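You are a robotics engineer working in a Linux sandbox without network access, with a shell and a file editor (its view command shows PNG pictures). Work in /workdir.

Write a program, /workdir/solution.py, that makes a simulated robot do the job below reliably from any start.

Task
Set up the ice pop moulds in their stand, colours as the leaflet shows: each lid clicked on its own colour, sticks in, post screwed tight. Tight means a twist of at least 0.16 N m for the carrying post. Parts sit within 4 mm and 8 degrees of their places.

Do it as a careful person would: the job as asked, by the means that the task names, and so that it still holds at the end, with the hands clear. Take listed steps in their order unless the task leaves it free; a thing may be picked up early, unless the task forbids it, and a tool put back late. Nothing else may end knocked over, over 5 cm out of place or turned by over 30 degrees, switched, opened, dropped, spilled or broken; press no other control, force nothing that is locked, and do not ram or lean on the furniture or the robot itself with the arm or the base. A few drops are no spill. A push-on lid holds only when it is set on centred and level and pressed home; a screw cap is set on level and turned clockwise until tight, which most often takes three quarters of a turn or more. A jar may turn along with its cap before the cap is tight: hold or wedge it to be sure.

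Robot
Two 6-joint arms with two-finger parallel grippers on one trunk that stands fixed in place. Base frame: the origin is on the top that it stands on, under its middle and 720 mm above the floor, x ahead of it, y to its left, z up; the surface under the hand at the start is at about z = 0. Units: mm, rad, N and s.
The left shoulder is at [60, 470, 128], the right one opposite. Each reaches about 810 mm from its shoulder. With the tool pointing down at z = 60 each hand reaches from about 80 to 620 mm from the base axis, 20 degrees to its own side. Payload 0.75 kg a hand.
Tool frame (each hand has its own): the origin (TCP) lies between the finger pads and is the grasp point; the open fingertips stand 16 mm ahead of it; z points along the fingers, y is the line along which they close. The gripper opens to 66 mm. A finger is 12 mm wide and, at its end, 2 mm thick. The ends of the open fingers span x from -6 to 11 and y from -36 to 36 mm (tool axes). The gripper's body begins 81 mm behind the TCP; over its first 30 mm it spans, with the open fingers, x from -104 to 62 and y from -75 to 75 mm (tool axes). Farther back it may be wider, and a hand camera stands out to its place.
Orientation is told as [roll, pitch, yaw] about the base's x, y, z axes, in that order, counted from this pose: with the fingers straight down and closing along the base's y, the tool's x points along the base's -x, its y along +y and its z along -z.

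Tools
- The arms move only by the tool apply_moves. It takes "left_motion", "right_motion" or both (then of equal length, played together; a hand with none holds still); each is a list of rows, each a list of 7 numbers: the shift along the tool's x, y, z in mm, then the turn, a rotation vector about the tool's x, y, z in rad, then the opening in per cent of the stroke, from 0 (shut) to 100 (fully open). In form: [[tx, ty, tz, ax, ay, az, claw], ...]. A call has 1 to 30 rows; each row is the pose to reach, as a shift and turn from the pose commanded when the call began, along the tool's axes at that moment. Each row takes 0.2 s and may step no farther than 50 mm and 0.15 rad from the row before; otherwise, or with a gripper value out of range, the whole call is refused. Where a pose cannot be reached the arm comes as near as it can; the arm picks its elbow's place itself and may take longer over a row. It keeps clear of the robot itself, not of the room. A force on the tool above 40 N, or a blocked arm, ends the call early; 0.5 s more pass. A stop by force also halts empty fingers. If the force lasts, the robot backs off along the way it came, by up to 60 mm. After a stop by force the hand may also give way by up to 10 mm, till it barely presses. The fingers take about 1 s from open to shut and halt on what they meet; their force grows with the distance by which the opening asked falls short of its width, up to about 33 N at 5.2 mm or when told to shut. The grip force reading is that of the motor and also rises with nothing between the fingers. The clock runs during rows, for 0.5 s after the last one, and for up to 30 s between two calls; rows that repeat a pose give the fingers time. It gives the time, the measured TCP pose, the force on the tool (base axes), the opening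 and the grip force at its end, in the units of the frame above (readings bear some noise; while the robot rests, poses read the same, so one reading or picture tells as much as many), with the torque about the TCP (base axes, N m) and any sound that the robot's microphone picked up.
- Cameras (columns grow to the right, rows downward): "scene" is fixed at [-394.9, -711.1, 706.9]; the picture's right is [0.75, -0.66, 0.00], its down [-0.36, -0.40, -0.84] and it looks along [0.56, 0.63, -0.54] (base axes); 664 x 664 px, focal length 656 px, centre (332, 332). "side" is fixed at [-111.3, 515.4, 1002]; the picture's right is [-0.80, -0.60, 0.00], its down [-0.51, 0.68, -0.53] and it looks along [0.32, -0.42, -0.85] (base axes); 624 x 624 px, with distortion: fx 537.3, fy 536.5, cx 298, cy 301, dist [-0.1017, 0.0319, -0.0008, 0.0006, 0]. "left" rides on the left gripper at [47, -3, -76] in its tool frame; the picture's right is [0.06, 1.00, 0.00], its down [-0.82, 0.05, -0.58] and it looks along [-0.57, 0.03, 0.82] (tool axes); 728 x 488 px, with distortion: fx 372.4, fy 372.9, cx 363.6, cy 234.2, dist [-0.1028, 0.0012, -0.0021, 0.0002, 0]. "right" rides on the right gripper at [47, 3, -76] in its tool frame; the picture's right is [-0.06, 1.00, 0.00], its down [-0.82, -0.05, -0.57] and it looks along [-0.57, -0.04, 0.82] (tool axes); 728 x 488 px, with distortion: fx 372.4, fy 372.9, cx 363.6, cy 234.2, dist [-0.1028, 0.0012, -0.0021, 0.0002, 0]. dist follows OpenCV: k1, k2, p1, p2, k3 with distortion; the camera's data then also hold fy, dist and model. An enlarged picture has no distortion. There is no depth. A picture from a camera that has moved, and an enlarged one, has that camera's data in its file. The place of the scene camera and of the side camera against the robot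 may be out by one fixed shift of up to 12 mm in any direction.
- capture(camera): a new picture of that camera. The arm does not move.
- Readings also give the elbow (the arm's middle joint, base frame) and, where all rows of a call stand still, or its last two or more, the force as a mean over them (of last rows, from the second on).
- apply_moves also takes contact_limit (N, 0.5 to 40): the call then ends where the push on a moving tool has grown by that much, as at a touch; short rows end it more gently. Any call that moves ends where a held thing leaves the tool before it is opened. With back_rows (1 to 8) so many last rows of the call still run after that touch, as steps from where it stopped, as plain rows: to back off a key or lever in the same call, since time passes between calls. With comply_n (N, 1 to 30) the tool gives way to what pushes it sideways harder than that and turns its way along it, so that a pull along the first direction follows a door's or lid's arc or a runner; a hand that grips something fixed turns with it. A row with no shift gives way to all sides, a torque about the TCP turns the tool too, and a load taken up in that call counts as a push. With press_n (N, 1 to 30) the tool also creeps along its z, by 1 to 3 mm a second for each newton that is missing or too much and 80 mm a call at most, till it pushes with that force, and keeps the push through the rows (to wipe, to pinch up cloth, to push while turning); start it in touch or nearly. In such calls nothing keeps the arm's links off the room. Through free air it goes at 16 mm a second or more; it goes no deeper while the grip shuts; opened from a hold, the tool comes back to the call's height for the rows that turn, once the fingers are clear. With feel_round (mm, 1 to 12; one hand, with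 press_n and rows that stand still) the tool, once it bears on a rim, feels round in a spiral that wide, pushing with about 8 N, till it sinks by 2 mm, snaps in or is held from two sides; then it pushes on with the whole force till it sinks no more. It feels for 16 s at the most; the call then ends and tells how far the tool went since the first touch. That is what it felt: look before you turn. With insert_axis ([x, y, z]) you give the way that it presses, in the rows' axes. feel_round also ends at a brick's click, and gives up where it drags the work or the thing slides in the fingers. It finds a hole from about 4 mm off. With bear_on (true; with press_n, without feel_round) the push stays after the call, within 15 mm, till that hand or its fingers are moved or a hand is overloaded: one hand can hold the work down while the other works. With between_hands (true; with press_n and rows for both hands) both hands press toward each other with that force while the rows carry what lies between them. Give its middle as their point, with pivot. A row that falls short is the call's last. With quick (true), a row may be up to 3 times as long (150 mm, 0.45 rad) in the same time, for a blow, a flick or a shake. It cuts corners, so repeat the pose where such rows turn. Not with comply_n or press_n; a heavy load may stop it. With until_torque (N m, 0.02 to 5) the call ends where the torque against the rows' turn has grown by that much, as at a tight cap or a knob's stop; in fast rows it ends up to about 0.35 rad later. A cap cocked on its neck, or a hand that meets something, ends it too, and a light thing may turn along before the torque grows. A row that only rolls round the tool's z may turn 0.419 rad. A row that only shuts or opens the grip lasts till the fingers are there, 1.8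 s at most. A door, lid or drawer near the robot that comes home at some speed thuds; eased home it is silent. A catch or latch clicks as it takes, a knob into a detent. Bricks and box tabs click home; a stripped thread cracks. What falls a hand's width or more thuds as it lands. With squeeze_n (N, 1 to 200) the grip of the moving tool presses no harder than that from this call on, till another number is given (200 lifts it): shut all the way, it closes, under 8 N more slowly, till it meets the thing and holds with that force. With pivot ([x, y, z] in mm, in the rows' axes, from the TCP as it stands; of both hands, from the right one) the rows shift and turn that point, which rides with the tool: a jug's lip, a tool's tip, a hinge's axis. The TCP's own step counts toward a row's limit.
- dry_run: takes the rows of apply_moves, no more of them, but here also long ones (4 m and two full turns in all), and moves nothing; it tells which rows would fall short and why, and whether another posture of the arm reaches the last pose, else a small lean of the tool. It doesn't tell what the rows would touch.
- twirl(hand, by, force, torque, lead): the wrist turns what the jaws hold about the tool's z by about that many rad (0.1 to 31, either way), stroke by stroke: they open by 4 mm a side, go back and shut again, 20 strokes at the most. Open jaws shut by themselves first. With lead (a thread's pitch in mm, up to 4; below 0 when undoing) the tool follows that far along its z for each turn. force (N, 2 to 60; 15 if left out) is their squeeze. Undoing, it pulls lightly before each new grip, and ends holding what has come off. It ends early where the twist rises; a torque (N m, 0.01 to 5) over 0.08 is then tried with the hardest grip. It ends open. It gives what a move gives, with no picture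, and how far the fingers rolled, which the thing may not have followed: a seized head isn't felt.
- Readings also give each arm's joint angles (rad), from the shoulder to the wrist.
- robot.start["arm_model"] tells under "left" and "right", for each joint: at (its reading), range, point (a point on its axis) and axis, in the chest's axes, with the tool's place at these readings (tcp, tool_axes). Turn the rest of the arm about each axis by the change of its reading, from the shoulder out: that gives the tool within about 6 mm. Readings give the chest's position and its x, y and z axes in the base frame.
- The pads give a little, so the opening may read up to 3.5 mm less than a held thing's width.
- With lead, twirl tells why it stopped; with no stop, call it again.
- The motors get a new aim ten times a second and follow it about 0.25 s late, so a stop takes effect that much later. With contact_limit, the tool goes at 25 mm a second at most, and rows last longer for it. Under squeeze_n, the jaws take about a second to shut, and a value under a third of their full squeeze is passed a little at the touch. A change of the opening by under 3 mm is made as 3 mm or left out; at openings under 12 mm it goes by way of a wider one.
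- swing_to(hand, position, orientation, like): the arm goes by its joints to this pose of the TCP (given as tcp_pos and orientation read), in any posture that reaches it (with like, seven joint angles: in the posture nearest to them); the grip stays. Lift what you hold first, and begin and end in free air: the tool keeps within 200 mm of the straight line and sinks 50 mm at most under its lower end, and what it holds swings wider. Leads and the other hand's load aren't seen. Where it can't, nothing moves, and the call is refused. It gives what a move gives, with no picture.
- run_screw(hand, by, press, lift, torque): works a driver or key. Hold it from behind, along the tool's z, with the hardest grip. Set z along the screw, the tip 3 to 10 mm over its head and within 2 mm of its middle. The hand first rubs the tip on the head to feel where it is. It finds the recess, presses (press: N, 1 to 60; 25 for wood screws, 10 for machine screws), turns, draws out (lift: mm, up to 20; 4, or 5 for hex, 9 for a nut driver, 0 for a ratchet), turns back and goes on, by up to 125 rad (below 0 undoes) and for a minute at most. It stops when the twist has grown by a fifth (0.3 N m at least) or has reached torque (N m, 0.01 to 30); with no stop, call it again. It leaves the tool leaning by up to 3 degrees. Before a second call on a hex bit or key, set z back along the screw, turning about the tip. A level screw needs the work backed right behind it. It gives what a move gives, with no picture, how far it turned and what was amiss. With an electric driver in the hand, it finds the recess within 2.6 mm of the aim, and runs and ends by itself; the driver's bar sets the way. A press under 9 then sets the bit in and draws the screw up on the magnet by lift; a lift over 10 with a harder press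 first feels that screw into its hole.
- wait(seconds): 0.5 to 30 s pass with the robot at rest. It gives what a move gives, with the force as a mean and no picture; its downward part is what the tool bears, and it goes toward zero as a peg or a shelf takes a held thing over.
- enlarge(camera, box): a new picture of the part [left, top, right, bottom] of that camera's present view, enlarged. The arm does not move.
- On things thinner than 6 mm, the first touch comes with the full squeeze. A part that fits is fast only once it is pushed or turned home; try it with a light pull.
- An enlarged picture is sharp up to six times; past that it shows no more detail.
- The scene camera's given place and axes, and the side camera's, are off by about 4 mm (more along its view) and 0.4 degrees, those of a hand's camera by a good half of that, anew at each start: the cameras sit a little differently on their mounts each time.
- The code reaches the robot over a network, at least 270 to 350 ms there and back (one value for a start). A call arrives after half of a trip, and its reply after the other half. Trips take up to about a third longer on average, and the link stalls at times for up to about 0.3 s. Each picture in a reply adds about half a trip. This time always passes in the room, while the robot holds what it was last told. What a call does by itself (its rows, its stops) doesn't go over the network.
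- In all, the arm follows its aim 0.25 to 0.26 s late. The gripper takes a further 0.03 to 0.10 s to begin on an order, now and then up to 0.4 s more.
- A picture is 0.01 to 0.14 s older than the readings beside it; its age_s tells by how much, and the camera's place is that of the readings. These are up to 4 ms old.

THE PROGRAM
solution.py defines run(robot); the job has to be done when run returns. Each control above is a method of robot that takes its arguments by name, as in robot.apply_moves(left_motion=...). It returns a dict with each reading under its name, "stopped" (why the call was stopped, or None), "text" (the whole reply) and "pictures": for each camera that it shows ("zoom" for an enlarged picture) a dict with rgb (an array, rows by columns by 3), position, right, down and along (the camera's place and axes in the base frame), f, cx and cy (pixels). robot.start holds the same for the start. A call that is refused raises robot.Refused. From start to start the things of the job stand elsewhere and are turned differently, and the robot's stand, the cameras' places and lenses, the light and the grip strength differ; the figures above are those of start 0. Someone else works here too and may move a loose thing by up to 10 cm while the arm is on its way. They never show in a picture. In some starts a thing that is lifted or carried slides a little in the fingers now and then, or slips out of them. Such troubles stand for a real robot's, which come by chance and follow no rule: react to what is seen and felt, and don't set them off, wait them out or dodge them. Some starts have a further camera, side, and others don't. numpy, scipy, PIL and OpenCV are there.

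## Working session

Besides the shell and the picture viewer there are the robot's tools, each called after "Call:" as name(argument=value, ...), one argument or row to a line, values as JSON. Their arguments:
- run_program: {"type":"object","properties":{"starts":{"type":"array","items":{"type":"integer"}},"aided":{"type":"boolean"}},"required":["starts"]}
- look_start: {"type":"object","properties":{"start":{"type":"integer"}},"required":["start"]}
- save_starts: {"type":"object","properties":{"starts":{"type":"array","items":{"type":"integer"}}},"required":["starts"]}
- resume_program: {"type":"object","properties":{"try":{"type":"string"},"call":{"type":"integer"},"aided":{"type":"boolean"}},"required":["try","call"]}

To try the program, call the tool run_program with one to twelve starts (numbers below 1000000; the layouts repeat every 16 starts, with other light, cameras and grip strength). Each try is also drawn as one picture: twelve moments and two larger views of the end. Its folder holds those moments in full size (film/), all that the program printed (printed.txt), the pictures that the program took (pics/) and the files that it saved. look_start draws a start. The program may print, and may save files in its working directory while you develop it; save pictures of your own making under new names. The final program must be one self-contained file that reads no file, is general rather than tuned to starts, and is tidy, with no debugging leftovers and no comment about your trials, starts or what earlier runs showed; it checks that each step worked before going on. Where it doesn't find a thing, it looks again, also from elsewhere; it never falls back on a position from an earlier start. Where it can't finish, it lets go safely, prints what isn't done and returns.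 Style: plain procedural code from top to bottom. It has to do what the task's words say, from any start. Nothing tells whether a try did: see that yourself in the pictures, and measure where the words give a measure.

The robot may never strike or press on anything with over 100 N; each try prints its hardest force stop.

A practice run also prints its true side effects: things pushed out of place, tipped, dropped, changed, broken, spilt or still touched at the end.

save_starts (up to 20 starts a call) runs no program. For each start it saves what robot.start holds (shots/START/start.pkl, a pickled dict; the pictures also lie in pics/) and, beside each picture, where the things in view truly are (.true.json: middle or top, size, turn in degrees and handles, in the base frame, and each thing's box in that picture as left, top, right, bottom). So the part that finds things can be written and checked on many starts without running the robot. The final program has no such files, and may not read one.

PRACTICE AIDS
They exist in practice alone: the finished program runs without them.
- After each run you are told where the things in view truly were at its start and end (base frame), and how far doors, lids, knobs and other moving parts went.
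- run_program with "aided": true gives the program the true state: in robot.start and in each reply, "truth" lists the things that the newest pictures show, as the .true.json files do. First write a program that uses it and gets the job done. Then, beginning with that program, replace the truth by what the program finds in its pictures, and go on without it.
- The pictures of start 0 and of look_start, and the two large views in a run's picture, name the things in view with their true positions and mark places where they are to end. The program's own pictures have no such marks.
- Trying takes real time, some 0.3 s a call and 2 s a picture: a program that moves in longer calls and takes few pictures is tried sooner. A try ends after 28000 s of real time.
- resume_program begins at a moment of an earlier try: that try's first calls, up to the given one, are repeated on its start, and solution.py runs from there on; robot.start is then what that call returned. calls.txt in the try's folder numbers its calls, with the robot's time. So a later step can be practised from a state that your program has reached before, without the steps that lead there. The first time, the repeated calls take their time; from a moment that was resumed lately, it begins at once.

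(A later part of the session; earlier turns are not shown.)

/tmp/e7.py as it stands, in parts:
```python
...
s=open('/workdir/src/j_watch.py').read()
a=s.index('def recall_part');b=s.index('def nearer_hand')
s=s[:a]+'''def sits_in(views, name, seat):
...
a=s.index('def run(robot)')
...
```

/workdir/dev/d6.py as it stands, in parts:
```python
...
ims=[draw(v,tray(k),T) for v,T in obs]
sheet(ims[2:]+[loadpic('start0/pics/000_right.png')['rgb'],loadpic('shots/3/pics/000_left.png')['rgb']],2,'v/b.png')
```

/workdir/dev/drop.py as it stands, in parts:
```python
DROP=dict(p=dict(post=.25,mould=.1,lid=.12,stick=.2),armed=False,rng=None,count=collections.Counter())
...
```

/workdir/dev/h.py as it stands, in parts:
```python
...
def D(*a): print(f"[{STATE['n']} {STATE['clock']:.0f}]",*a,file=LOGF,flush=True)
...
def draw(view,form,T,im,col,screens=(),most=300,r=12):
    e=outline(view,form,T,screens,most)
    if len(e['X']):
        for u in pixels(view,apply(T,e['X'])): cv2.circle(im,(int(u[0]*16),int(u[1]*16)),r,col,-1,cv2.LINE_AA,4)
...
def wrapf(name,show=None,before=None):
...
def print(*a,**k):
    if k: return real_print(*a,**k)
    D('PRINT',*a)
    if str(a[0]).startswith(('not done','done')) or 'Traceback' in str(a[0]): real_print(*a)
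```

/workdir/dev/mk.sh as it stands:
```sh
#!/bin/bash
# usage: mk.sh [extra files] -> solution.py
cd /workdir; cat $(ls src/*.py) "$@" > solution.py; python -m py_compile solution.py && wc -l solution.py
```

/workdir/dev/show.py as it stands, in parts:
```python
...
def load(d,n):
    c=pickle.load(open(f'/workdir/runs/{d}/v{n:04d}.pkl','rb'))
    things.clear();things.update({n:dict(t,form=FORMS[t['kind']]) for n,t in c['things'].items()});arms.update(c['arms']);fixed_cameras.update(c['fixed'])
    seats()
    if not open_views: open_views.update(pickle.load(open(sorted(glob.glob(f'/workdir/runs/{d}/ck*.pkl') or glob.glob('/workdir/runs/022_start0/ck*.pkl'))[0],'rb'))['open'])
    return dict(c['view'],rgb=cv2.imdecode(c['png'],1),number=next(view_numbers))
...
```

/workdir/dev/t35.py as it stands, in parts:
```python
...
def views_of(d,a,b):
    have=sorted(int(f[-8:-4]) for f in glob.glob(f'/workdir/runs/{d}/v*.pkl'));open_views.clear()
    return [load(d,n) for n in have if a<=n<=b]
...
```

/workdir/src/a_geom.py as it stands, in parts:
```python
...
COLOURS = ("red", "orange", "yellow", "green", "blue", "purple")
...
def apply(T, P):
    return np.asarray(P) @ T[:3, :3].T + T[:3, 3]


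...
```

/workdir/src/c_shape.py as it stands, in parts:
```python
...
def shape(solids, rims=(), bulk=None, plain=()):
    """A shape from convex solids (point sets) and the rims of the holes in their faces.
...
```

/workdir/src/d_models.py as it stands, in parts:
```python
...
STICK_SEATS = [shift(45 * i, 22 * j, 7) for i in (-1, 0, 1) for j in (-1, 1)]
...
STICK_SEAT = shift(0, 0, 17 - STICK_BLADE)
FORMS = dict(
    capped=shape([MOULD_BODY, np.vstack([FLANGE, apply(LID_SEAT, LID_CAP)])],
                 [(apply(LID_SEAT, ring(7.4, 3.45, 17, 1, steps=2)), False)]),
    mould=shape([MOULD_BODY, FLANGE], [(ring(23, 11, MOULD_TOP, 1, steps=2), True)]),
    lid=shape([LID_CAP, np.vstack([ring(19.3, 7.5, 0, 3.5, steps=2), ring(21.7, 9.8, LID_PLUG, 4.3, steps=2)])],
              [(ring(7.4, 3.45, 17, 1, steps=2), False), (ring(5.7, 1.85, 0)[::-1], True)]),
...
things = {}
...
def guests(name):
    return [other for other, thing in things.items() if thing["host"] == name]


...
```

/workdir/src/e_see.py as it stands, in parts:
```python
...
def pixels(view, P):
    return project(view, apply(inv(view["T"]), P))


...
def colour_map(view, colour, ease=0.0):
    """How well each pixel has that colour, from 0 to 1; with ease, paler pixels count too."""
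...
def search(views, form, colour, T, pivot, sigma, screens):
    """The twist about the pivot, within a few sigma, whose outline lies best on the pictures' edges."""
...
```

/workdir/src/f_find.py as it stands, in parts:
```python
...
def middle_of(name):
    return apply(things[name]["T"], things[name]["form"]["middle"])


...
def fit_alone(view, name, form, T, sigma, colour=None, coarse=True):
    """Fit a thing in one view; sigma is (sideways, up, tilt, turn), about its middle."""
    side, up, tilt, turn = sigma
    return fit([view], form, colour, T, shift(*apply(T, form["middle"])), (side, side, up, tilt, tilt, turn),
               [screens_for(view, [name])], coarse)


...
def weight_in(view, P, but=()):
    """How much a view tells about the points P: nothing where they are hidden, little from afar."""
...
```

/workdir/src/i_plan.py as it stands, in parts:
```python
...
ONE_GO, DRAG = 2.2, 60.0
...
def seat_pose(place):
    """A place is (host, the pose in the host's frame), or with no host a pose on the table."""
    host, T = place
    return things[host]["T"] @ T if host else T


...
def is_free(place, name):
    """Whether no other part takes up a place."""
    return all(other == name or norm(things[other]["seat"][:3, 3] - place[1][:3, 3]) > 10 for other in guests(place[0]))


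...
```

View /workdir/runs/050_start72/film.png

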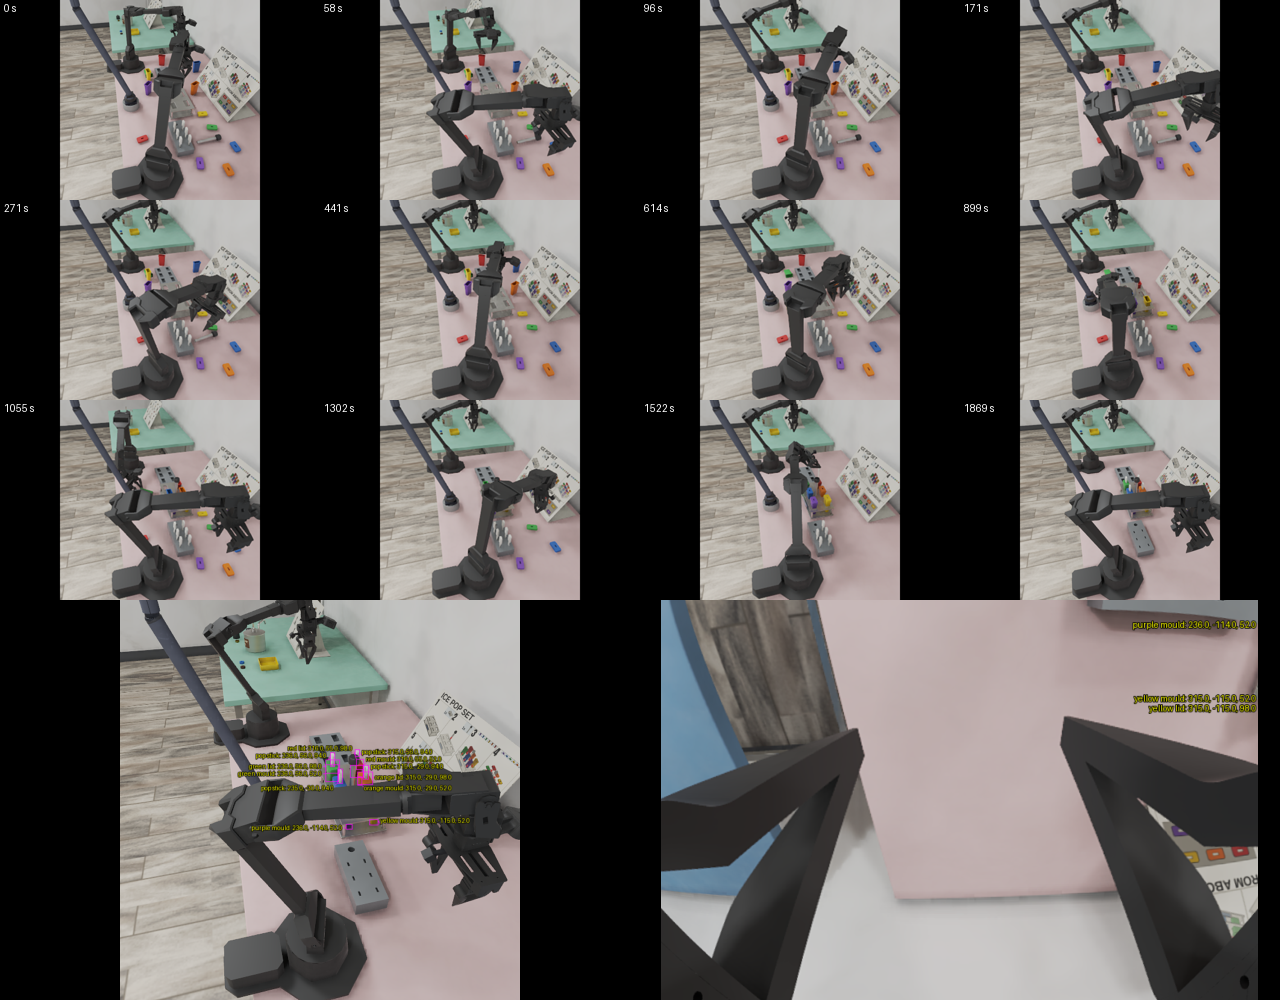

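```bash
cd /workdir; ls runs/050_start72/pics | tail -8; cat > dev/ends.py <<'E'
import sys,glob,cv2,numpy as np,json,os
# ends.py RUNPREFIX... : crop of the stand from the last inspection pictures of each try
tiles=[]
for d in [d for p in sys.argv[1:] for d in sorted(glob.glob(f'runs/{p}*'))]:
    fs=sorted([f for f in glob.glob(d+'/pics/*.png') if f.endswith(('left.png','right.png'))],key=lambda f:int(os.path.basename(f).split('_')[0]))
    best=None
    for f in fs[-9:]:
        im=cv2.imread(f);h,s,v=cv2.split(cv2.cvtColor(im,cv2.COLOR_BGR2HSV));h=h.astype(int)*2
        m=[(abs((h-c+180)%360-180)<w)&(s>130)&(v>50) for c,w in((0,10),(27,10),(52,10),(122,35),(212,20),(274,20))]
        big=[]
        for k in m:
            n,l,st,c=cv2.connectedComponentsWithStats(k.astype(np.uint8))
            big.append((st[1:,4].max(),c[1+st[1:,4].argmax()]) if n>1 else (0,np.zeros(2)))
        sc=min(b[0] for b in big)
        if best is None or sc>best[0]: best=(sc,im,np.median([b[1] for b in big],axis=0))
    _,im,c=best;x=int(np.clip(c[0]-160,0,im.shape[1]-320));y=int(np.clip(c[1]-150,0,im.shape[0]-280))
    t=im[y:y+280,x:x+320].copy();cv2.putText(t,d.split('start')[1],(4,18),0,.6,(0,255,255),2);tiles.append(t)
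while len(tiles)%4: tiles.append(tiles[0]*0)
cv2.imwrite('v/a.png',np.vstack([np.hstack(tiles[k:k+4]) for k in range(0,len(tiles),4)]))
E
python dev/ends.py 050
```

```text
809_right.json
809_right.png
812_right.json
812_right.png
816_right.json
816_right.png
818_right.json
818_right.png
```

View /workdir/v/a.png

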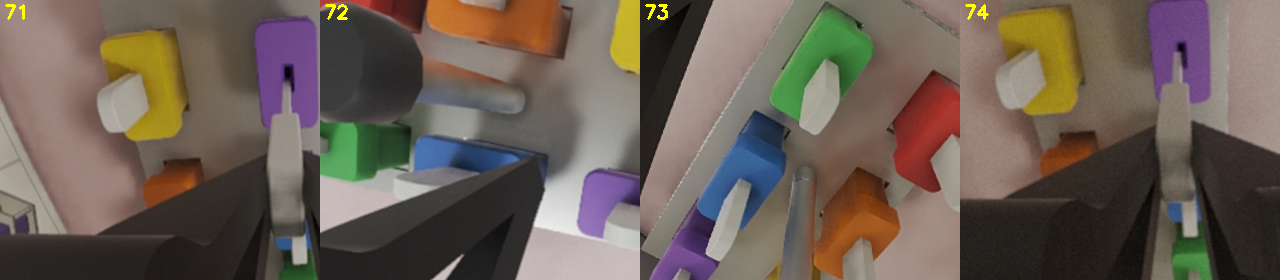

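```bash
cd /workdir; cat > dev/drop2.py <<'E'
DROP['p']=dict(post=.6,mould=.22,lid=.25,stick=0)
def stick_tasks(): return []
real_left=what_is_left
def what_is_left(t): return [x for x in real_left(t) if 'stick' not in x]
E
dev/mk.sh dev/h.py dev/drop.py dev/drop2.py; cat dev/ev.sh dev/ev2.sh
```

```text
2609 solution.py
#!/bin/bash
for d in /workdir/runs/$1*; do echo "== $(basename $d): $(grep -c ' plan ' $d/dev.txt) legs; $(grep END $d/dev.txt | cut -c1-32)"; grep -e FAILED -e '!! [as]' -e LOST -e REFUSED -e CRASH -e 'PUT' -e 'PRINT no ' $d/dev.txt | awk -F'[[ ]' '$2>50' | grep -v -e "'heard': 'snap'" -e 'torque grew' -e 'torque against' -e "None {'stops so far" | cut -c1-140 | head -${2:-25}; done
#!/bin/bash
# usage: ev2.sh RUNDIR : story of troubles
grep -e FAILED -e '!! [as]' -e LOST -e REFUSED -e CRASH -e 'PUT' -e 'PRINT no ' -e DROP -e 'dropped at' -e 'recall .* (' /workdir/runs/$1/dev.txt | awk -F'[[ ]' '$2>75' | grep -v -e "'heard'" -e 'torque grew' -e "None {'stops so far" -e 'slipped out' -e ' DROP ' | sed -e 's/FAILED in//' -e 's/^\[\([0-9]*\) [0-9]*\] */\1 /' | cut -c1-110
```

Call:
run_program(
  starts=[75,76,77,78],
)

```text
start 75: the program ran to its end; ended at 1785 s after 730 calls; force stops 0; side effects: none; picture: runs/051_start75/film.png
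truly, at the start (base frame, mm): red mould middle [449.0, 208.0, 44.0], turned 115.0 degrees; pop stick middle [232.0, -185.0, 61.0], turned -90.0 degrees; orange mould middle [282.0, 516.0, 44.0], turned 22.0 degrees; pop stick middle [232.0, -230.0, 61.0], turned -90.0 degrees; yellow mould middle [2.0, 200.0, 44.0], turned 61.0 degrees; pop stick middle [232.0, -275.0, 61.0], turned -90.0 degrees; green mould middle [399.0, 289.0, 44.0], turned -22.0 degrees; pop stick middle [188.0, -185.0, 61.0], turned -90.0 degrees; blue mould middle [434.0, 420.0, 44.0], turned 63.0 degrees; pop stick middle [188.0, -230.0, 61.0], turned -90.0 degrees; purple mould middle [43.0, 306.0, 44.0], turned 49.0 degrees; pop stick middle [188.0, -275.0, 61.0], turned -90.0 degrees; red lid middle [449.0, -270.0, 9.0], turned -175.0 degrees; orange lid middle [85.0, -345.0, 9.0], turned -172.0 degrees; yellow lid middle [492.0, -138.0, 9.0], turned -140.0 degrees; green lid middle [390.0, -1.0, 9.0], turned -48.0 degrees
truly, at the end (base frame, mm): red mould middle [316.0, 154.0, 52.0], turned -90.0 degrees; pop stick middle [232.0, -185.0, 61.0], turned -90.0 degrees; orange mould middle [316.0, 69.0, 52.0], turned -90.0 degrees; pop stick middle [232.0, -230.0, 61.0], turned -90.0 degrees; yellow mould middle [315.0, -14.0, 52.0], turned -90.0 degrees; pop stick middle [232.0, -275.0, 61.0], turned -90.0 degrees; green mould middle [235.0, 155.0, 52.0], turned -90.0 degrees; pop stick middle [188.0, -185.0, 61.0], turned -90.0 degrees; blue mould middle [235.0, 69.0, 52.0], turned 90.0 degrees; pop stick middle [188.0, -230.0, 61.0], turned -90.0 degrees; purple mould middle [236.0, -14.0, 52.0], turned 90.0 degrees; pop stick middle [188.0, -275.0, 61.0], turned -90.0 degrees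; red lid middle [316.0, 154.0, 98.0], turned 90.0 degrees; orange lid middle [316.0, 69.0, 98.0], turned -90.0 degrees; yellow lid middle [315.0, -14.0, 98.0], turned 90.0 degrees; green lid middle [235.0, 155.0, 98.0], turned -90.0 degrees
done

start 76: the program ran to its end; ended at 1738 s after 690 calls; force stops 0; side effects: none; picture: runs/051_start76/film.png
truly, at the start (base frame, mm): red mould middle [428.0, 380.0, 44.0], turned 20.0 degrees; pop stick middle [247.0, -257.0, 61.0], turned -91.0 degrees; orange mould middle [423.0, 42.0, 44.0], turned 133.0 degrees; pop stick middle [245.0, -302.0, 61.0], turned -91.0 degrees; yellow mould middle [146.0, -6.0, 44.0], turned -40.0 degrees; pop stick middle [244.0, -347.0, 61.0], turned -91.0 degrees; green mould middle [432.0, 125.0, 44.0], turned 91.0 degrees; pop stick middle [203.0, -256.0, 61.0], turned -91.0 degrees; blue mould middle [25.0, 256.0, 44.0], turned -91.0 degrees; pop stick middle [201.0, -301.0, 61.0], turned -91.0 degrees; purple mould middle [413.0, 233.0, 44.0], turned -62.0 degrees; pop stick middle [200.0, -346.0, 61.0], turned -91.0 degrees; red lid middle [66.0, -316.0, 9.0], turned 39.0 degrees; orange lid middle [483.0, -285.0, 9.0], turned -40.0 degrees; yellow lid middle [337.0, -361.0, 9.0], turned -30.0 degrees; green lid middle [223.0, -463.0, 9.0], turned -89.0 degrees
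truly, at the end (base frame, mm): red mould middle [314.0, 56.0, 52.0], turned 90.0 degrees; pop stick middle [247.0, -257.0, 61.0], turned -91.0 degrees; orange mould middle [315.0, -29.0, 52.0], turned 90.0 degrees; pop stick middle [245.0, -302.0, 61.0], turned -91.0 degrees; yellow mould middle [316.0, -114.0, 52.0], turned -90.0 degrees; pop stick middle [244.0, -347.0, 61.0], turned -91.0 degrees; green mould middle [235.0, 56.0, 52.0], turned 90.0 degrees; pop stick middle [203.0, -256.0, 61.0], turned -91.0 degrees; blue mould middle [235.0, -31.0, 52.0], turned -90.0 degrees; pop stick middle [201.0, -301.0, 61.0], turned -91.0 degrees; purple mould middle [235.0, -114.0, 52.0], turned -90.0 degrees; pop stick middle [200.0, -346.0, 61.0], turned -91.0 degrees; red lid middle [314.0, 56.0, 98.0], turned -90.0 degrees; orange lid middle [315.0, -29.0, 98.0], turned -91.0 degrees; yellow lid middle [316.0, -114.0, 98.0], turned -90.0 degrees; green lid middle [235.0, 56.0, 98.0], turned 90.0 degrees
done

start 77: the program ran to its end; ended at 2459 s after 916 calls; force stops 0; side effects: none; picture: runs/051_start77/film.png
truly, at the start (base frame, mm): red mould middle [363.0, 529.0, 44.0], turned 111.0 degrees; pop stick middle [153.0, -118.0, 61.0], turned -94.0 degrees; orange mould middle [141.0, 152.0, 44.0], turned 143.0 degrees; pop stick middle [149.0, -162.0, 61.0], turned -94.0 degrees; yellow mould middle [277.0, 520.0, 44.0], turned 169.0 degrees; pop stick middle [146.0, -207.0, 61.0], turned -94.0 degrees; green mould middle [410.0, 66.0, 44.0], turned -120.0 degrees; pop stick middle [109.0, -114.0, 61.0], turned -94.0 degrees; blue mould middle [425.0, 370.0, 44.0], turned -147.0 degrees; pop stick middle [105.0, -159.0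, 61.0], turned -94.0 degrees; purple mould middle [76.0, 242.0, 44.0], turned -152.0 degrees; pop stick middle [102.0, -204.0, 61.0], turned -94.0 degrees; red lid middle [572.0, -236.0, 9.0], turned -146.0 degrees; orange lid middle [340.0, -255.0, 9.0], turned -81.0 degrees; yellow lid middle [391.0, -55.0, 9.0], turned 102.0 degrees; green lid middle [461.0, -109.0, 9.0], turned 78.0 degrees
truly, at the end (base frame, mm): red mould middle [315.0, 154.0, 52.0], turned -90.0 degrees; pop stick middle [153.0, -118.0, 61.0], turned -94.0 degrees; orange mould middle [316.0, 69.0, 52.0], turned -90.0 degrees; pop stick middle [149.0, -162.0, 61.0], turned -94.0 degrees; yellow mould middle [315.0, -14.0, 52.0], turned -90.0 degrees; pop stick middle [146.0, -207.0, 61.0], turned -94.0 degrees; green mould middle [235.0, 154.0, 52.0], turned -90.0 degrees; pop stick middle [109.0, -114.0, 61.0], turned -94.0 degrees; blue mould middle [235.0, 69.0, 52.0], turned 90.0 degrees; pop stick middle [105.0, -159.0, 61.0], turned -94.0 degrees; purple mould middle [234.0, -14.0, 52.0], turned -90.0 degrees; pop stick middle [102.0, -204.0, 61.0], turned -94.0 degrees; red lid middle [315.0, 154.0, 98.0], turned -91.0 degrees; orange lid middle [316.0, 69.0, 98.0], turned 90.0 degrees; yellow lid middle [315.0, -14.0, 98.0], turned -90.0 degrees; green lid middle [235.0, 154.0, 98.0], turned -90.0 degrees
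done

start 78: the program ran to its end; ended at 1632 s after 667 calls; force stops 0; side effects: none; picture: runs/051_start78/film.png
truly, at the start (base frame, mm): red mould middle [124.0, 140.0, 44.0], turned -108.0 degrees; pop stick middle [225.0, -170.0, 61.0], turned -89.0 degrees; orange mould middle [415.0, 217.0, 44.0], turned -28.0 degrees; pop stick middle [226.0, -215.0, 61.0], turned -89.0 degrees; yellow mould middle [422.0, 308.0, 44.0], turned -70.0 degrees; pop stick middle [226.0, -260.0, 61.0], turned -89.0 degrees; green mould middle [444.0, 433.0, 44.0], turned 78.0 degrees; pop stick middle [181.0, -170.0, 61.0], turned -89.0 degrees; blue mould middle [168.0, 286.0, 44.0], turned 126.0 degrees; pop stick middle [182.0, -215.0, 61.0], turned -89.0 degrees; purple mould middle [420.0, 57.0, 44.0], turned -93.0 degrees; pop stick middle [182.0, -260.0, 61.0], turned -89.0 degrees; red lid middle [423.0, -287.0, 9.0], turned 30.0 degrees; orange lid middle [45.0, -173.0, 9.0], turned 176.0 degrees; yellow lid middle [326.0, -346.0, 9.0], turned 176.0 degrees; green lid middle [308.0, -265.0, 9.0], turned -8.0 degrees
truly, at the end (base frame, mm): red mould middle [316.0, 154.0, 52.0], turned -90.0 degrees; pop stick middle [225.0, -170.0, 61.0], turned -89.0 degrees; orange mould middle [315.0, 69.0, 52.0], turned 90.0 degrees; pop stick middle [226.0, -215.0, 61.0], turned -89.0 degrees; yellow mould middle [316.0, -15.0, 52.0], turned -90.0 degrees; pop stick middle [226.0, -260.0, 61.0], turned -89.0 degrees; green mould middle [235.0, 154.0, 52.0], turned 90.0 degrees; pop stick middle [181.0, -170.0, 61.0], turned -89.0 degrees; blue mould middle [235.0, 69.0, 52.0], turned -90.0 degrees; pop stick middle [182.0, -215.0,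 61.0], turned -89.0 degrees; purple mould middle [235.0, -14.0, 52.0], turned -90.0 degrees; pop stick middle [182.0, -260.0, 61.0], turned -89.0 degrees; red lid middle [316.0, 154.0, 98.0], turned 90.0 degrees; orange lid middle [315.0, 69.0, 98.0], turned 90.0 degrees; yellow lid middle [316.0, -15.0, 98.0], turned 90.0 degrees; green lid middle [235.0, 154.0, 98.0], turned -90.0 degrees
done
```

```bash
cd /workdir; for s in 75 76 77 78; do echo "== $s: drops $(grep -c ' DROP ' runs/051_start$s/dev.txt), snaps $(grep -c "'snap'" runs/051_start$s/dev.txt)"; dev/ev2.sh 051_start$s | grep -v -e 'dropped at' | cut -c1-80| head -24; done
```

```text
== 75: drops 7, snaps 6
165 LOST yellow mould True
170 recall yellow mould (174.6,53.0,6.9|108.1 t85.6) in None.
182 LOST purple mould True
187 recall purple mould (39.9,306.7,0.7|45.6 t0.6) in None.
385 LOST red lid True
392 recall red lid (135.3,-27.6,0.1|31.9 t0.0) in None.
432 LOST yellow lid True
437 recall yellow lid (444.1,-92.1,1.6|10.7 t0.2) in None.
473 LOST purple lid True
478 recall purple lid (371.5,-269.0,0.7|54.1 t0.3) in None.
590 LOST blue lid True
599 recall blue lid (111.9,-86.1,-0.0|2.0 t0.3) in None.
633 !! apply_moves None {'right hand out of reach, approached as far as the arm 
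635 pick the right hand did not get there (None)
645 LOST orange lid True
652 recall orange lid (99.2,-269.2,-0.3|140.1 t0.1) in None.
677 LOST orange lid False
677 pick the orange lid is not where it was
686 recall orange lid (128.9,-24.7,-0.8|1.6 t0.2) in None.
== 76: drops 2, snaps 6
334 LOST orange mould True
339 recall orange mould (318.5,-59.8,60.3|90.6 t0.4) in None.
455 LOST blue lid True
507 find_again the blue lid cannot be found
513 pick the right hand did not get there (None)
513 travel no clear way for the right hand
513 PRINT no clear way for the right hand
580 recall blue lid (9.3,-98.3,17.8|121.1 t179.7) in None.
611 pick the blue lid is not between the fingers
== 77: drops 6, snaps 6
163 LOST yellow mould True
169 recall yellow mould (289.2,515.7,20.5|-9.9 t86.1) in None.
218 LOST red mould False
218 LOST red lid False
241 recall red mould (355.7,530.9,7.7|-67.0 t86.3) in None.
248 recall red lid (571.1,-231.3,0.2|34.7 t0.3) in None.
283 LOST red mould True
289 recall red mould (313.7,574.8,21.7|-41.5 t86.5) in None.
389 LOST red lid True
393 recall red lid (265.8,-45.1,75.0|88.6 t89.7) in None.
406 LOST yellow lid True
411 recall yellow lid (387.7,-48.7,-0.0|101.9 t0.2) in None.
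469 LOST green lid True
474 recall green lid (293.2,120.9,73.0|-160.7 t90.0) in None.
568 line_up there is no room for that grip on the blue lid
599 LOST blue lid True
605 recall blue lid (135.5,36.5,-1.2|137.2 t0.2) in None.
633 LOST red lid False
633 pick the red lid is not where it was
688 find_again the red lid cannot be found
723 recall red lid (261.0,-42.9,61.3|86.0 t0.1) in None.
734 !! apply_moves stopped in row 4 (left hand): the held thing left the tool; t
735 LOST red lid True
744 recall red lid (264.0,-30.4,61.3|93.0 t0.3) in None.
== 78: drops 5, snaps 6
164 LOST yellow mould True
169 recall yellow mould (419.5,162.4,8.9|-176.5 t85.7) in None.
193 LOST orange mould False
193 pick the orange mould is not where it was
198 recall orange mould (423.9,219.2,6.3|171.7 t69.5) in None.
242 LOST red mould True
248 recall red mould (315.6,155.3,8.7|90.4 t0.3) in stand.
276 LOST green mould True
282 recall green mould (427.1,370.4,1.2|80.5 t0.5) in None.
334 LOST orange mould False
334 pick the orange mould is not where it was
339 recall orange mould (418.7,254.8,7.7|179.9 t85.8) in None.
349 LOST orange mould True
354 recall orange mould (298.6,387.1,34.6|179.4 t85.6) in None.
```

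```bash
cd /workdir; python - <<'E'
import glob,re,pickle,numpy as np
for f in sorted(glob.glob('runs/0*/dev.txt')):
    L=open(f).read().split('\n')
    for i,l in enumerate(L):
        if 'held thing left the tool' in l and not any('DROP' in x for x in L[max(i-3,0):i+1]):
            j=max(k for k in range(i) if ' jaws ' in L[k]); p=max([k for k in range(i) if ' plan ' in L[k]] or [0])
            leg=sum(' plan ' in x for x in L[:i])
            t=lambda s:float(s.split(']')[0].split()[1]); n=lambda s:int(s[1:].split()[0])
            rec=next((x for x in L[i:] if 'recall' in x and '(' in x),'')
            print(f[5:17],'leg',leg,'calls',n(l)-n(L[j]),'dt',t(l)-t(L[j]),re.search(r'row \d+',l).group(0),re.sub(r'\|[^)]*\)',')',L[p].split('] ')[1])[5:95],'->',rec.split('(')[-1][:30])
E
```

```text
037_start34/ leg 8 calls 2 dt 5.0 row 10 red lid (534.5,-327.7,0.3) 2.0 right y0 None (110.0,0.0,0.0) -> 518.2,-278.0,21.1|48.2 t179.4)
037_start35/ leg 2 calls 4 dt 15.0 row 6 yellow mould (481.4,317.1,0.1) 1.5 left y0 None (110.0,-60.0,0.0) -> 126.4,-24.8,7.9|0.0 t85.5)
037_start35/ leg 17 calls 1 dt 3.0 row 7 orange lid (197.8,-472.2,1.7) 3.8 right x16 orange mould (317.8,-32.6,89.8) -> 204.3,-469.5,20.0|74.9 t179.9)
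040_start48/ leg 1 calls 2 dt 4.0 row 4 post (270.3,-490.8,7.6) 3.3 right y51 stand (275.8,68.9,68.0) -> 252.8,-489.6,8.3|106.5 t86.2)
040_start48/ leg 11 calls 6 dt 17.0 row 4 green lid (473.5,-253.5,0.1) 2.0 right y0 None (110.0,-90.0,0.0) -> 111.9,-90.0,0.4|-0.5 t0.2)
043_start49/ leg 39 calls 2 dt 5.0 row 5 stick 6 (142.4,-132.3,3.1) 11.4 right x57 purple lid (247.3,-60.9,41.0) -> 135.6,-122.9,2.8|102.8 t90.1)
043_start50/ leg 14 calls 23 dt 87.0 row 2 green lid (406.1,33.1,-0.6) 1.9 left x5 green mould (240.0,152.8,88.2) -> 58.1,-39.3,17.0|58.7 t179.7)
043_start50/ leg 17 calls 2 dt 6.0 row 14 green lid (389.0,30.1,-0.8) 2.2 left y0 green mould (240.0,152.8,88.2) -> 398.9,44.2,-0.7|126.1 t0.3)
045_start50/ leg 10 calls 2 dt 5.0 row 5 purple lid (231.5,-9.7,95.6) 1.3 left y5 purple mould (231.5,-9.7,95.6) -> 229.7,-15.2,105.4|89.5 t179.8)
046_start55/ leg 1 calls 2 dt 5.0 row 6 post (122.3,-74.3,7.5) 4.8 right y76 stand (276.8,68.7,68.0) -> 94.7,-37.8,7.5|0.9 t85.9) in N
047_start61/ leg 29 calls 2 dt 5.0 row 9 green lid (268.1,152.3,79.3) 12.9 left x-135 None (430.0,261.5,15.4) -> 279.9,133.5,59.5|100.4 t0.5) i
049_start67/ leg 3 calls 4 dt 16.0 row 12 yellow mould (479.3,317.6,-0.0) 1.5 left y0 None (110.0,-60.0,0.0) -> 114.5,-88.8,8.6|-112.5 t85.6) 
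051_start77/ leg 26 calls 1 dt 2.0 row 4 red lid (261.0,-42.9,61.3) 2.0 left x0 red mould (310.7,157.2,87.6) -> 264.0,-30.4,61.3|93.0 t0.3) in
```

```bash
cd /workdir; for s in 67 68 69 70; do grep -B1 -m1 ' plan stick' runs/049_start$s/dev.txt | cut -c1-60| head -1; done; cat > dev/drop3.py <<'E'
DROP['p']=dict(post=0,mould=0,lid=0,stick=1)
def on_recall(o,v,n):
    tr=[(np.round(t.get('middle',t.get('top')),0).tolist(),round(t.get('turn',0))) for t in STATE['last'].get('truth',[]) if 'stick' in t['name'] and abs(t.get('middle',t.get('top'))[2]-61)>1.5 and abs(t.get('middle',t.get('top'))[2]-94)>1.5]
    D('  TRUE',tr,'found',middle_of(n).round() if n in things else None)
wrapf('recall_part',on_recall)
E
cat > dev/rs.sh <<'E'
#!/bin/bash
# rs.sh RUNDIR CALL SEED [extra] : build a solution that resumes at a checkpoint with stick drops
cd /workdir; printf "RESUME='/workdir/runs/$1/ck%04d.pkl'\nDROP['rng']=np.random.default_rng($3)\n" $2 > /tmp/res.py; dev/mk.sh dev/h.py dev/drop.py dev/drop3.py /tmp/res.py $4
E
chmod +x dev/rs.sh; python - <<'E'
import json,glob
f=sorted(glob.glob('/workdir/shots/*/pics/*scene.true.json'))[0]
print([t for t in (lambda j: j if isinstance(j,list) else j.get('things',j))(json.load(open(f))) if 'stick' in t['name']][:1])
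E
```

```text
[592 1514] CHECKPOINT  real 878s
[529 1272] CHECKPOINT  real 728s
[528 1276] CHECKPOINT  real 717s
[518 1265] CHECKPOINT  real 706s
[{'name': 'pop stick', 'centre': [248.0, -193.0, 61.0], 'size': [20.0, 8.0, 108.0], 'yaw': -90.0, 'tilt': 0, 'foot_top_z': [7.0, 115.0], 'box': [413, 364, 427, 403]}]
```

```bash
cd /workdir; cat > dev/drop3.py <<'E'
DROP['p']=dict(post=0,mould=0,lid=0,stick=1)
def on_recall(o,v,n):
    tr=[(np.round(t['centre']).astype(int).tolist(),round(t['yaw']),t['tilt'],t['foot_top_z']) for t in STATE['last'].get('truth',[]) if 'stick' in t['name'] and t['tilt']>5]
    D('  TRUE',tr,'found',middle_of(n).round() if n in things else None)
wrapf('recall_part',on_recall)
E
dev/rs.sh 049_start70 518 1
```

```text
2612 solution.py
```

Call:
resume_program(
  try="049_start70",
  call=518,
  aided=true,
)

```text
start 70: the program ran to its end; ended at 3816 s after 779 calls; force stops 0; side effects: none; picture: runs/052_start70/film.png
truly, at the start (base frame, mm): red mould middle [497.0, 314.0, 44.0], turned 74.0 degrees; pop stick middle [224.0, -273.0, 61.0], turned -85.0 degrees; orange mould middle [68.0, 287.0, 44.0], turned 50.0 degrees; pop stick middle [228.0, -318.0, 61.0], turned -85.0 degrees; yellow mould middle [79.0, 188.0, 44.0], turned 148.0 degrees; pop stick middle [231.0, -363.0, 61.0], turned -85.0 degrees; green mould middle [166.0, 335.0, 44.0], turned -124.0 degrees; pop stick middle [180.0, -277.0, 61.0], turned -85.0 degrees; blue mould middle [451.0, 198.0, 44.0], turned -164.0 degrees; pop stick middle [184.0, -322.0, 61.0], turned -85.0 degrees; purple mould middle [397.0, 109.0, 44.0], turned 88.0 degrees; pop stick middle [187.0, -367.0, 61.0], turned -85.0 degrees; red lid middle [363.0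, -418.0, 9.0], turned 17.0 degrees; orange lid middle [398.0, -146.0, 9.0], turned 79.0 degrees; yellow lid middle [381.0, -338.0, 9.0], turned 100.0 degrees; green lid middle [374.0, -230.0, 9.0], turned 17.0 degrees
truly, at the end (base frame, mm): red mould middle [315.0, 55.0, 52.0], turned 90.0 degrees; pop stick middle [235.0, -31.0, 94.0], turned 90.0 degrees; orange mould middle [315.0, -29.0, 52.0], turned -90.0 degrees; pop stick middle [316.0, -116.0, 94.0], turned 90.0 degrees; yellow mould middle [316.0, -116.0, 52.0], turned 90.0 degrees; pop stick middle [236.0, 55.0, 94.0], turned -90.0 degrees; green mould middle [236.0, 55.0, 52.0], turned 90.0 degrees; pop stick middle [235.0, -115.0, 94.0], turned 88.0 degrees; blue mould middle [235.0, -31.0, 52.0], turned 90.0 degrees; pop stick middle [316.0, 55.0, 94.0], turned -90.0 degrees; purple mould middle [235.0, -115.0, 52.0], turned -90.0 degrees; pop stick middle [315.0, -29.0, 94.0], turned -87.0 degrees; red lid middle [315.0, 55.0, 98.0], turned -90.0 degrees; orange lid middle [315.0, -29.0, 98.0], turned 90.0 degrees; yellow lid middle [316.0, -116.0, 98.0], turned 90.0 degrees; green lid middle [236.0, 55.0, 98.0], turned 90.0 degrees
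done
```

```bash
cd /workdir; cat > dev/ev3.sh <<'E'
#!/bin/bash
grep -e FAILED -e '!! [as]' -e REFUSED -e CRASH -e 'PUT' -e 'PRINT no ' -e DRAG -e 'dropped at' -e 'TRUE' -e ' plan ' /workdir/runs/$1/dev.txt | grep -v -e "'heard'" -e "None {'stops so far" -e 'slipped out' -e 'TRUE \[\] found None'| sed -e 's/FAILED in//' -e 's/^\[\([0-9]*\) [0-9]*\] */\1 /' -e 's/\([0-9]\)\.[0-9]/\1/g' -e 's/, /,/g' -e 's/stick /s/' -e 's/ lid (.*//' | cut -c1-110 | uniq -f1
E
chmod +x dev/ev3.sh; dev/ev3.sh 052_start70 | head -90
```

```text
518 plan s1 (183,-274,7|-84 t0) 4 right x45 red
528 dropped at [180,-284,219]
582 TRUE [] found [ 506. -113.   15.]
582 plan s2 (226,-271,8|-84 t0) 4 right x45 red
593 dropped at [325,-148,220]
599 TRUE [([307,-301,4],122,90,[0,8])] found None
601 TRUE [([307,-301,4],122,90,[0,8])] found [ 313. -296.    3.]
601 plan s4 (232,-315,8|-84 t0) 4 right x45 red
609 dropped at [323,-248,226]
615 TRUE [([311,-304,4],131,90,[0,8]),([299,-282,4],-47,90,[0,8])] found [ 301. -279.    2.]
615 plan s5 (192,-364,8|-84 t0) 4 right x45 red
623 dropped at [278,-256,227]
630 TRUE [([311,-304,4],128,90,[0,8]),([301,-281,4],-48,88,[-2,10]),([307,-255,5],-95,91,[0,11])] found [ 310.
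630 plan s3 (187,-319,7|-84 t0) 5 right y0 purple
645 dropped at [238,-118,169]
652 TRUE [([311,-304,4],128,90,[0,8]),([301,-281,4],-48,88,[-2,10]),([307,-255,5],-95,91,[0,11])] found None
655 TRUE [([311,-304,4],128,90,[0,8]),([301,-281,4],-48,88,[-2,10]),([307,-255,5],-95,91,[0,11])] found [ 237.
655 plan s3 (237,-112,44|91 t0) 4 right x45 red
678 plan s6 (236,-361,7|-84 t0) 3 right x-5 blue
690 dropped at [267,-288,337]
697 TRUE [([311,-304,4],128,90,[0,8]),([301,-281,4],-48,90,[0,8]),([280,-290,11],40,87,[3,19]),([304,-259,7],-
701 plan s5 (364,-253,3|86 t90) 23 right x110 None (113,43,3|-30 t90)
703 pick there is no room for that grip on the s5
703 plan s6 (319,-326,4|41 t90) 25 right x110 None (350,-414,3|0 t90)
714 line_up there is no room for that grip on the s6
714 plan s6 (348,-414,26|-0 t89) 7 right x109 None (377,-313,11|150 t90)
725 plan s6 (376,-311,2|150 t88) 7 right x45 green
752 plan s5 (360,-259,8|86 t91) 20 right x-110 None (156,-93,3|120 t90)
772 plan s5 (156,-93,4|119 t92) 10 right x45 purple
797 plan s5 (237,-111,40|-87 t1) 0 right x5 orange
823 DRAG s1 (503,-59,24|1 t100) None
823 drag no hand can get at the s1 as it lies
823 PRINT no hand can get at the s1 as it lies
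827 TRUE [([310,-304,4],128,90,[0,8]),([301,-281,4],-48,90,[0,8])] found None
831 TRUE [([310,-304,4],128,90,[0,8]),([301,-281,4],-48,90,[0,8])] found [513.  56.  18.]
831 plan s1 (502,3,22|168 t94) 20 right x-135 None (350,-414,11|180 t90)
834 pick the s1 is not where it was
842 TRUE [([310,-304,4],128,90,[0,8]),([301,-281,4],-48,90,[0,8])] found None
884 find_again the s1 cannot be found
884 DRAG s2 (272,-333,4|-51 t90) ('right',array([ 0.,-0.,-1.]),array([ 42.,-42.,  0.]))
901 TRUE [([355,-341,4],128,90,[0,8]),([301,-281,4],-48,90,[0,8])] found None
904 TRUE [([355,-341,4],128,90,[0,8]),([301,-281,4],-48,90,[0,8])] found [ 359. -334.    3.]
912 TRUE [([355,-341,4],128,90,[0,8]),([301,-281,4],-48,90,[0,8])] found None
957 find_again the s2 cannot be found
957 plan s4 (346,-241,7|132 t92) 18 right x110 None (113,43,3|-30 t90)
993 TRUE [([355,-341,4],128,90,[0,8]),([139,86,4],149,90,[0,8])] found None
1039 find_again the s2 cannot be found
1039 plan s1 (317,-368,2|-49 t89) 19 right x-90 None (156,-93,3|120 t90)
1058 plan s1 (156,-93,2|120 t90) 8 right x45 blue
1081 plan s4 (112,43,2|-30 t90) 19 left x70 None (197,166,3|150 t90)
1107 plan s4 (196,165,2|150 t90) 8 right x57 yellow
1199 TRUE [] found [513.  26.  10.]
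1199 DRAG s2 (517,79,1|175 t80) ('left',array([ 01,-01,-06]),array([-60.,  0.,  0.]))
1261 TRUE [] found [ 184. -275.   61.]
1261 plan s2 (183,-275,6|-84 t0) 0 right y0 purple
```

```bash
cd /workdir; cat dev/lib.py | head -40; sed -n 1,30p dev/t35.py; grep -n -A22 'dropped at' runs/052_start70/dev.txt | head -24 | cut -c1-120; ls runs/052_start70/v05[2-5]*
```

```text
import glob,pickle,sys,json,time
exec(''.join(open(f).read() for f in sorted(glob.glob('/workdir/src/*.py'))))
sys.path.insert(0,'/workdir/dev');from u import sheet
np.set_printoptions(precision=2,suppress=True,linewidth=170)
def draw(view,form,T,im=None,col=(255,0,255),screens=(),most=300,r=14):
    im=view['rgb'].astype(np.uint8).copy() if im is None else im
    e=outline(view,form,T,screens,most)
    if len(e['X']):
        for u in pixels(view,apply(T,e['X'])): cv2.circle(im,(int(u[0]*16),int(u[1]*16)),r,col,-1,cv2.LINE_AA,4)
    return im
def drawall(view):
    im=view['rgb'].astype(np.uint8).copy()
    for n,t in things.items():
        if n!='robot': draw(view,t['form'],t['T'],im,(255,0,255) if t['colour'] not in('purple','red') else (0,255,255),screens_for(view,[n]),120 if t['kind'] in('lid','mould','stick') else 300,12)
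    return im
def truth(s):
    o={};st=[]
    for c in('scene','side','left','right'):
        t=json.load(open(f'/workdir/shots/{s%16}/pics/000_{c}.true.json'))
        for x in (t if isinstance(t,list) else t['things']):
            if 'stick' in x['name']:
                if x['centre'] not in [y['centre'] for y in st]: st.append(x)
            else: o[x['name']]=x
    return o,st
def T3(T): return f"({T[0,3]:.1f},{T[1,3]:.1f},{T[2,3]:.1f}|{np.degrees(heading(T)):.1f} t{np.degrees(angle(T[:3,2],UP)):.1f})"
exec(open('/workdir/dev/show.py').read().split("if __name__")[0])
CASES=[('043_start47',112,123,'post'),('043_start47',84,93,'post'),('043_start47',739,750,'stick 3'),('043_start49',644,656,'stick 2'),('043_start49',786,797,'stick 3'),('043_start49',1143,1154,'stick 5'),
('043_start52',631,646,'stick 1'),('043_start52',692,704,'stick 2'),('043_start47',876,880,'stick 4'),('043_start47',891,898,'stick 5'),('043_start47',947,952,'stick 6'),('043_start49',627,633,'stick 1'),('043_start50',89,96,'post'),('043_start52',86,91,'post'),('043_start52',926,931,'stick 4'),('043_start52',971,977,'stick 5'),('043_start47',570,582,'stick 1'),('043_start50',579,589,'stick 1')]
def views_of(d,a,b):
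    have=sorted(int(f[-8:-4]) for f in glob.glob(f'/workdir/runs/{d}/v*.pkl'));open_views.clear()
    return [load(d,n) for n in have if a<=n<=b]
if sys.argv[0].endswith('t35.py'):
  ims=[]
  for k in map(int,sys.argv[2:]) if sys.argv[2:] else range(len(CASES)):
    d,a,b,name=CASES[k];V=views_of(d,a,b);kind=name.split()[0];things.pop(name,None);col='dark' if kind=='post' else 'pale'
    out=[]
    if k in(3,4,5): add_thing('stick 1','stick',flat(372.6,-246.3,np.radians(-8.4),3.9)@RESTS['stick'][0]@shift(0,0,0)@inv(shift(*(RESTS['stick'][0][:3,:3].T@RESTS['stick'][0][:3,3]))))
    for n in range(2,len(V)+1):
        t=time.time();T,sure=find_loose(V[:n],name,kind,col,True)
        out.append(f"{n}: {sure:.2f} {T is not None and T3(T)} {time.time()-t:.0f}s")
    print(k,d[-2:],name,' | '.join(out),flush=True)
    if T is not None:
        for v in best_views(V,name,T,FORMS[kind],2):
            im=draw(v,FORMS[kind],T,most=120,r=16);c=pixels(v,apply(T,FORMS[kind]['middle'])).astype(int).clip((110,110),(618,378))
            im=im[c[1]-110:c[1]+110,c[0]-110:c[0]+110].copy();cv2.putText(im,f'{k} {sure:.2f}',(3,14),0,0.5,(0,0,255),1,cv2.LINE_AA);ims.append(im)
  pickle.dump(ims,open(f'/tmp/ims{sys.argv[1]}.pkl','wb'))
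10:[528 1301]   dropped at [180.1, -284.0, 219.8]
11-[530 1304] LOST stick 1 True
12-[530 1304] FAILED in send the stick 1 slipped out of the fingers
13-[530 1304] PRINT the stick 1 slipped out of the fingers
14-[530 1304] find_again
15-[535 1317]     fit stick q0.32 n18 seen0.67 [ 1.   1.  -0.1] [-0.4  0.3  0. ]
16-[535 1317]     fit stick q0.95 n57 seen0.67 [-0.3  0.6  0. ] [-0.5 -1.3  1.8]
17-[535 1317]     fit stick q0.00 n0 seen0.00 [0. 0. 0.] [0. 0. 0.]
18-[535 1317]     fit stick q0.00 n0 seen0.00 [0. 0. 0.] [0. 0. 0.]
19-[535 1317]     fit stick q0.00 n0 seen0.00 [0. 0. 0.] [0. 0. 0.]
20-[535 1317]     fit stick q0.00 n0 seen0.00 [0. 0. 0.] [0. 0. 0.]
21-[535 1317]     fit stick q0.00 n0 seen0.00 [0. 0. 0.] [0. 0. 0.]
22-[535 1317]     fit stick q0.00 n0 seen0.00 [0. 0. 0.] [0. 0. 0.]
23-[535 1317]     fit stick q0.00 n0 seen0.00 [0. 0. 0.] [0. 0. 0.]
24-[535 1317]     fit stick q0.00 n0 seen0.00 [0. 0. 0.] [0. 0. 0.]
25-[535 1317]     fit stick q0.00 n0 seen0.00 [0. 0. 0.] [0. 0. 0.]
26-[535 1317]     fit stick q0.00 n0 seen0.00 [0. 0. 0.] [0. 0. 0.]
27-[535 1317]     fit stick q0.00 n0 seen0.00 [0. 0. 0.] [0. 0. 0.]
28-[535 1317]     fit stick q0.00 n0 seen0.00 [0. 0. 0.] [0. 0. 0.]
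29-[535 1317]     fit stick q0.37 n18 seen0.74 [-0.9 -3.8 -0.2] [ 0.4 -0.1 -3.2]
30-[535 1317]     fit stick q0.31 n25 seen0.41 [ -5.7   1.1 -10.1] [12.8 -7.4 -7.4]
31-[535 1317]     fit stick q0.18 n6 seen0.55 [0.4 0.  0.2] [ 0.1 -0.  -5.2]
32-[535 1317]     fit stick q0.26 n8 seen0.22 [-1.   3.1  0.6] [3.1 9.2 9.8]
--
runs/052_start70/v0521.pkl
runs/052_start70/v0523.pkl
runs/052_start70/v0532.pkl
runs/052_start70/v0535.pkl
runs/052_start70/v0538.pkl
runs/052_start70/v0542.pkl
runs/052_start70/v0547.pkl
runs/052_start70/v0550.pkl
runs/052_start70/v0553.pkl
runs/052_start70/v0556.pkl
```

```bash
cd /workdir; cat > dev/t42.py <<'E'
exec(open('/workdir/dev/t35.py').read().split("if sys.argv[0]")[0])
V=views_of('052_start70',531,560);name='stick 1';ims=[]
seat=('block',STICK_SEATS[[k for k in range(6) if is_free(('block',STICK_SEATS[k]),name)][0]]);T=seat_pose(seat)
for v in V:
    o=[]
    for col in('pale',None):
        f=fit_alone(v,name,FORMS['stick'],T,(2.5,3,.03,.05),col);o.append(f"q{f['quality']:.2f} n{f['count']} s{f['seen']:.2f}")
    print(v['camera'],o,weight_in(v,apply(T,FORMS['stick']['skin']),[name]).mean().round(2))
    if f['seen']>.2 and len(ims)<6:
        c=pixels(v,apply(T,(0,0,80))).astype(int).clip((80,80),(648,408));im=draw(v,FORMS['stick'],T,most=50,r=12)
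        pm=(colour_map(v,'pale')*255).astype(np.uint8)[...,None].repeat(3,2)
        ims.append(np.vstack([x[c[1]-80:c[1]+80,c[0]-80:c[0]+80] for x in(im,pm)]))
cv2.imwrite('v/a.png',np.hstack(ims)[...,::-1])
E
python dev/t42.py
```

```text
right ['q0.32 n18 s0.67', 'q0.93 n52 s0.67'] 0.82
right ['q0.95 n57 s0.67', 'q0.95 n57 s0.67'] 0.82
right ['q0.47 n28 s0.67', 'q0.93 n55 s0.67'] 0.82
right ['q0.18 n12 s0.68', 'q0.97 n63 s0.66'] 0.82
left ['q0.00 n0 s0.00', 'q0.00 n0 s0.00'] 0.0
left ['q0.00 n0 s0.00', 'q0.00 n0 s0.00'] 0.0
left ['q0.00 n0 s0.00', 'q0.00 n0 s0.00'] 0.0
left ['q0.00 n0 s0.00', 'q0.00 n0 s0.00'] 0.0
left ['q0.00 n0 s0.00', 'q0.00 n0 s0.00'] 0.0
```

View /workdir/v/a.png

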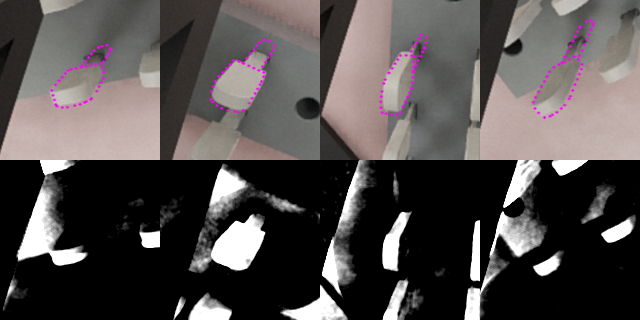

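```bash
cd /workdir; cat > dev/t43.py <<'E'
exec(open('/workdir/dev/t35.py').read().split("if sys.argv[0]")[0])
import re
for f in sorted(glob.glob('runs/04[3-9]*/dev.txt')+glob.glob('runs/05*/dev.txt')):
    d=f.split('/')[1];L=open(f).read().split('\n')
    for l in L:
        m=re.match(r'\[(\d+) \d+\] LOST (stick \d) True',l)
        if not m: continue
        n=int(m[1]);have=sorted(int(x[-8:-4]) for x in glob.glob(f'runs/{d}/v*.pkl'));ns=[k for k in have if k>n][:3]
        if len(ns)<3 or ns[-1]>n+16: continue
        V=views_of(d,ns[0],ns[-1]);name=m[2];things.pop(name,None)
        seats=[('block',T) for T in STICK_SEATS]+[(c+' lid',STICK_SEAT) for c in COLOURS if things.get(c+' lid',{}).get('host')]
        out=[]
        for seat in seats:
            g=[o for o in guests(seat[0]) if norm(things[o]['seat'][:3,3]-seat[1][:3,3])<10];T=seat_pose(seat)
            fits=[fit_alone(v,g[0] if g else name,FORMS['stick'],T,(2.5,3,.03,.05),None) for v in V];q=[x['quality'] for x in fits if x['seen']>.2]
            if len(q)>1: out.append((bool(g),round(np.mean(q),2),round(min(q),2)))
        print(d[:3]+d[-2:],n,'free',sorted([o[1:] for o in out if not o[0]])[::-1][:2],'full',sorted([o[1:] for o in out if o[0]])[:2],flush=True)
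E
timeout 570 python dev/t43.py 2>&1 | sed -e 's/np.float64//g' -e 's/[()]//g' -e 's/0\././g'
```

```text
04347 569 free [.99, .98, .5, .43] full []
Traceback most recent call last:
  File "/workdir/dev/t43.py", line 10, in <module>
    V=views_ofd,ns[0],ns[-1];name=m[2];things.popname,None
  File "<string>", line 6, in views_of
  File "<string>", line 13, in load
TypeError: 'list' object is not callable
```

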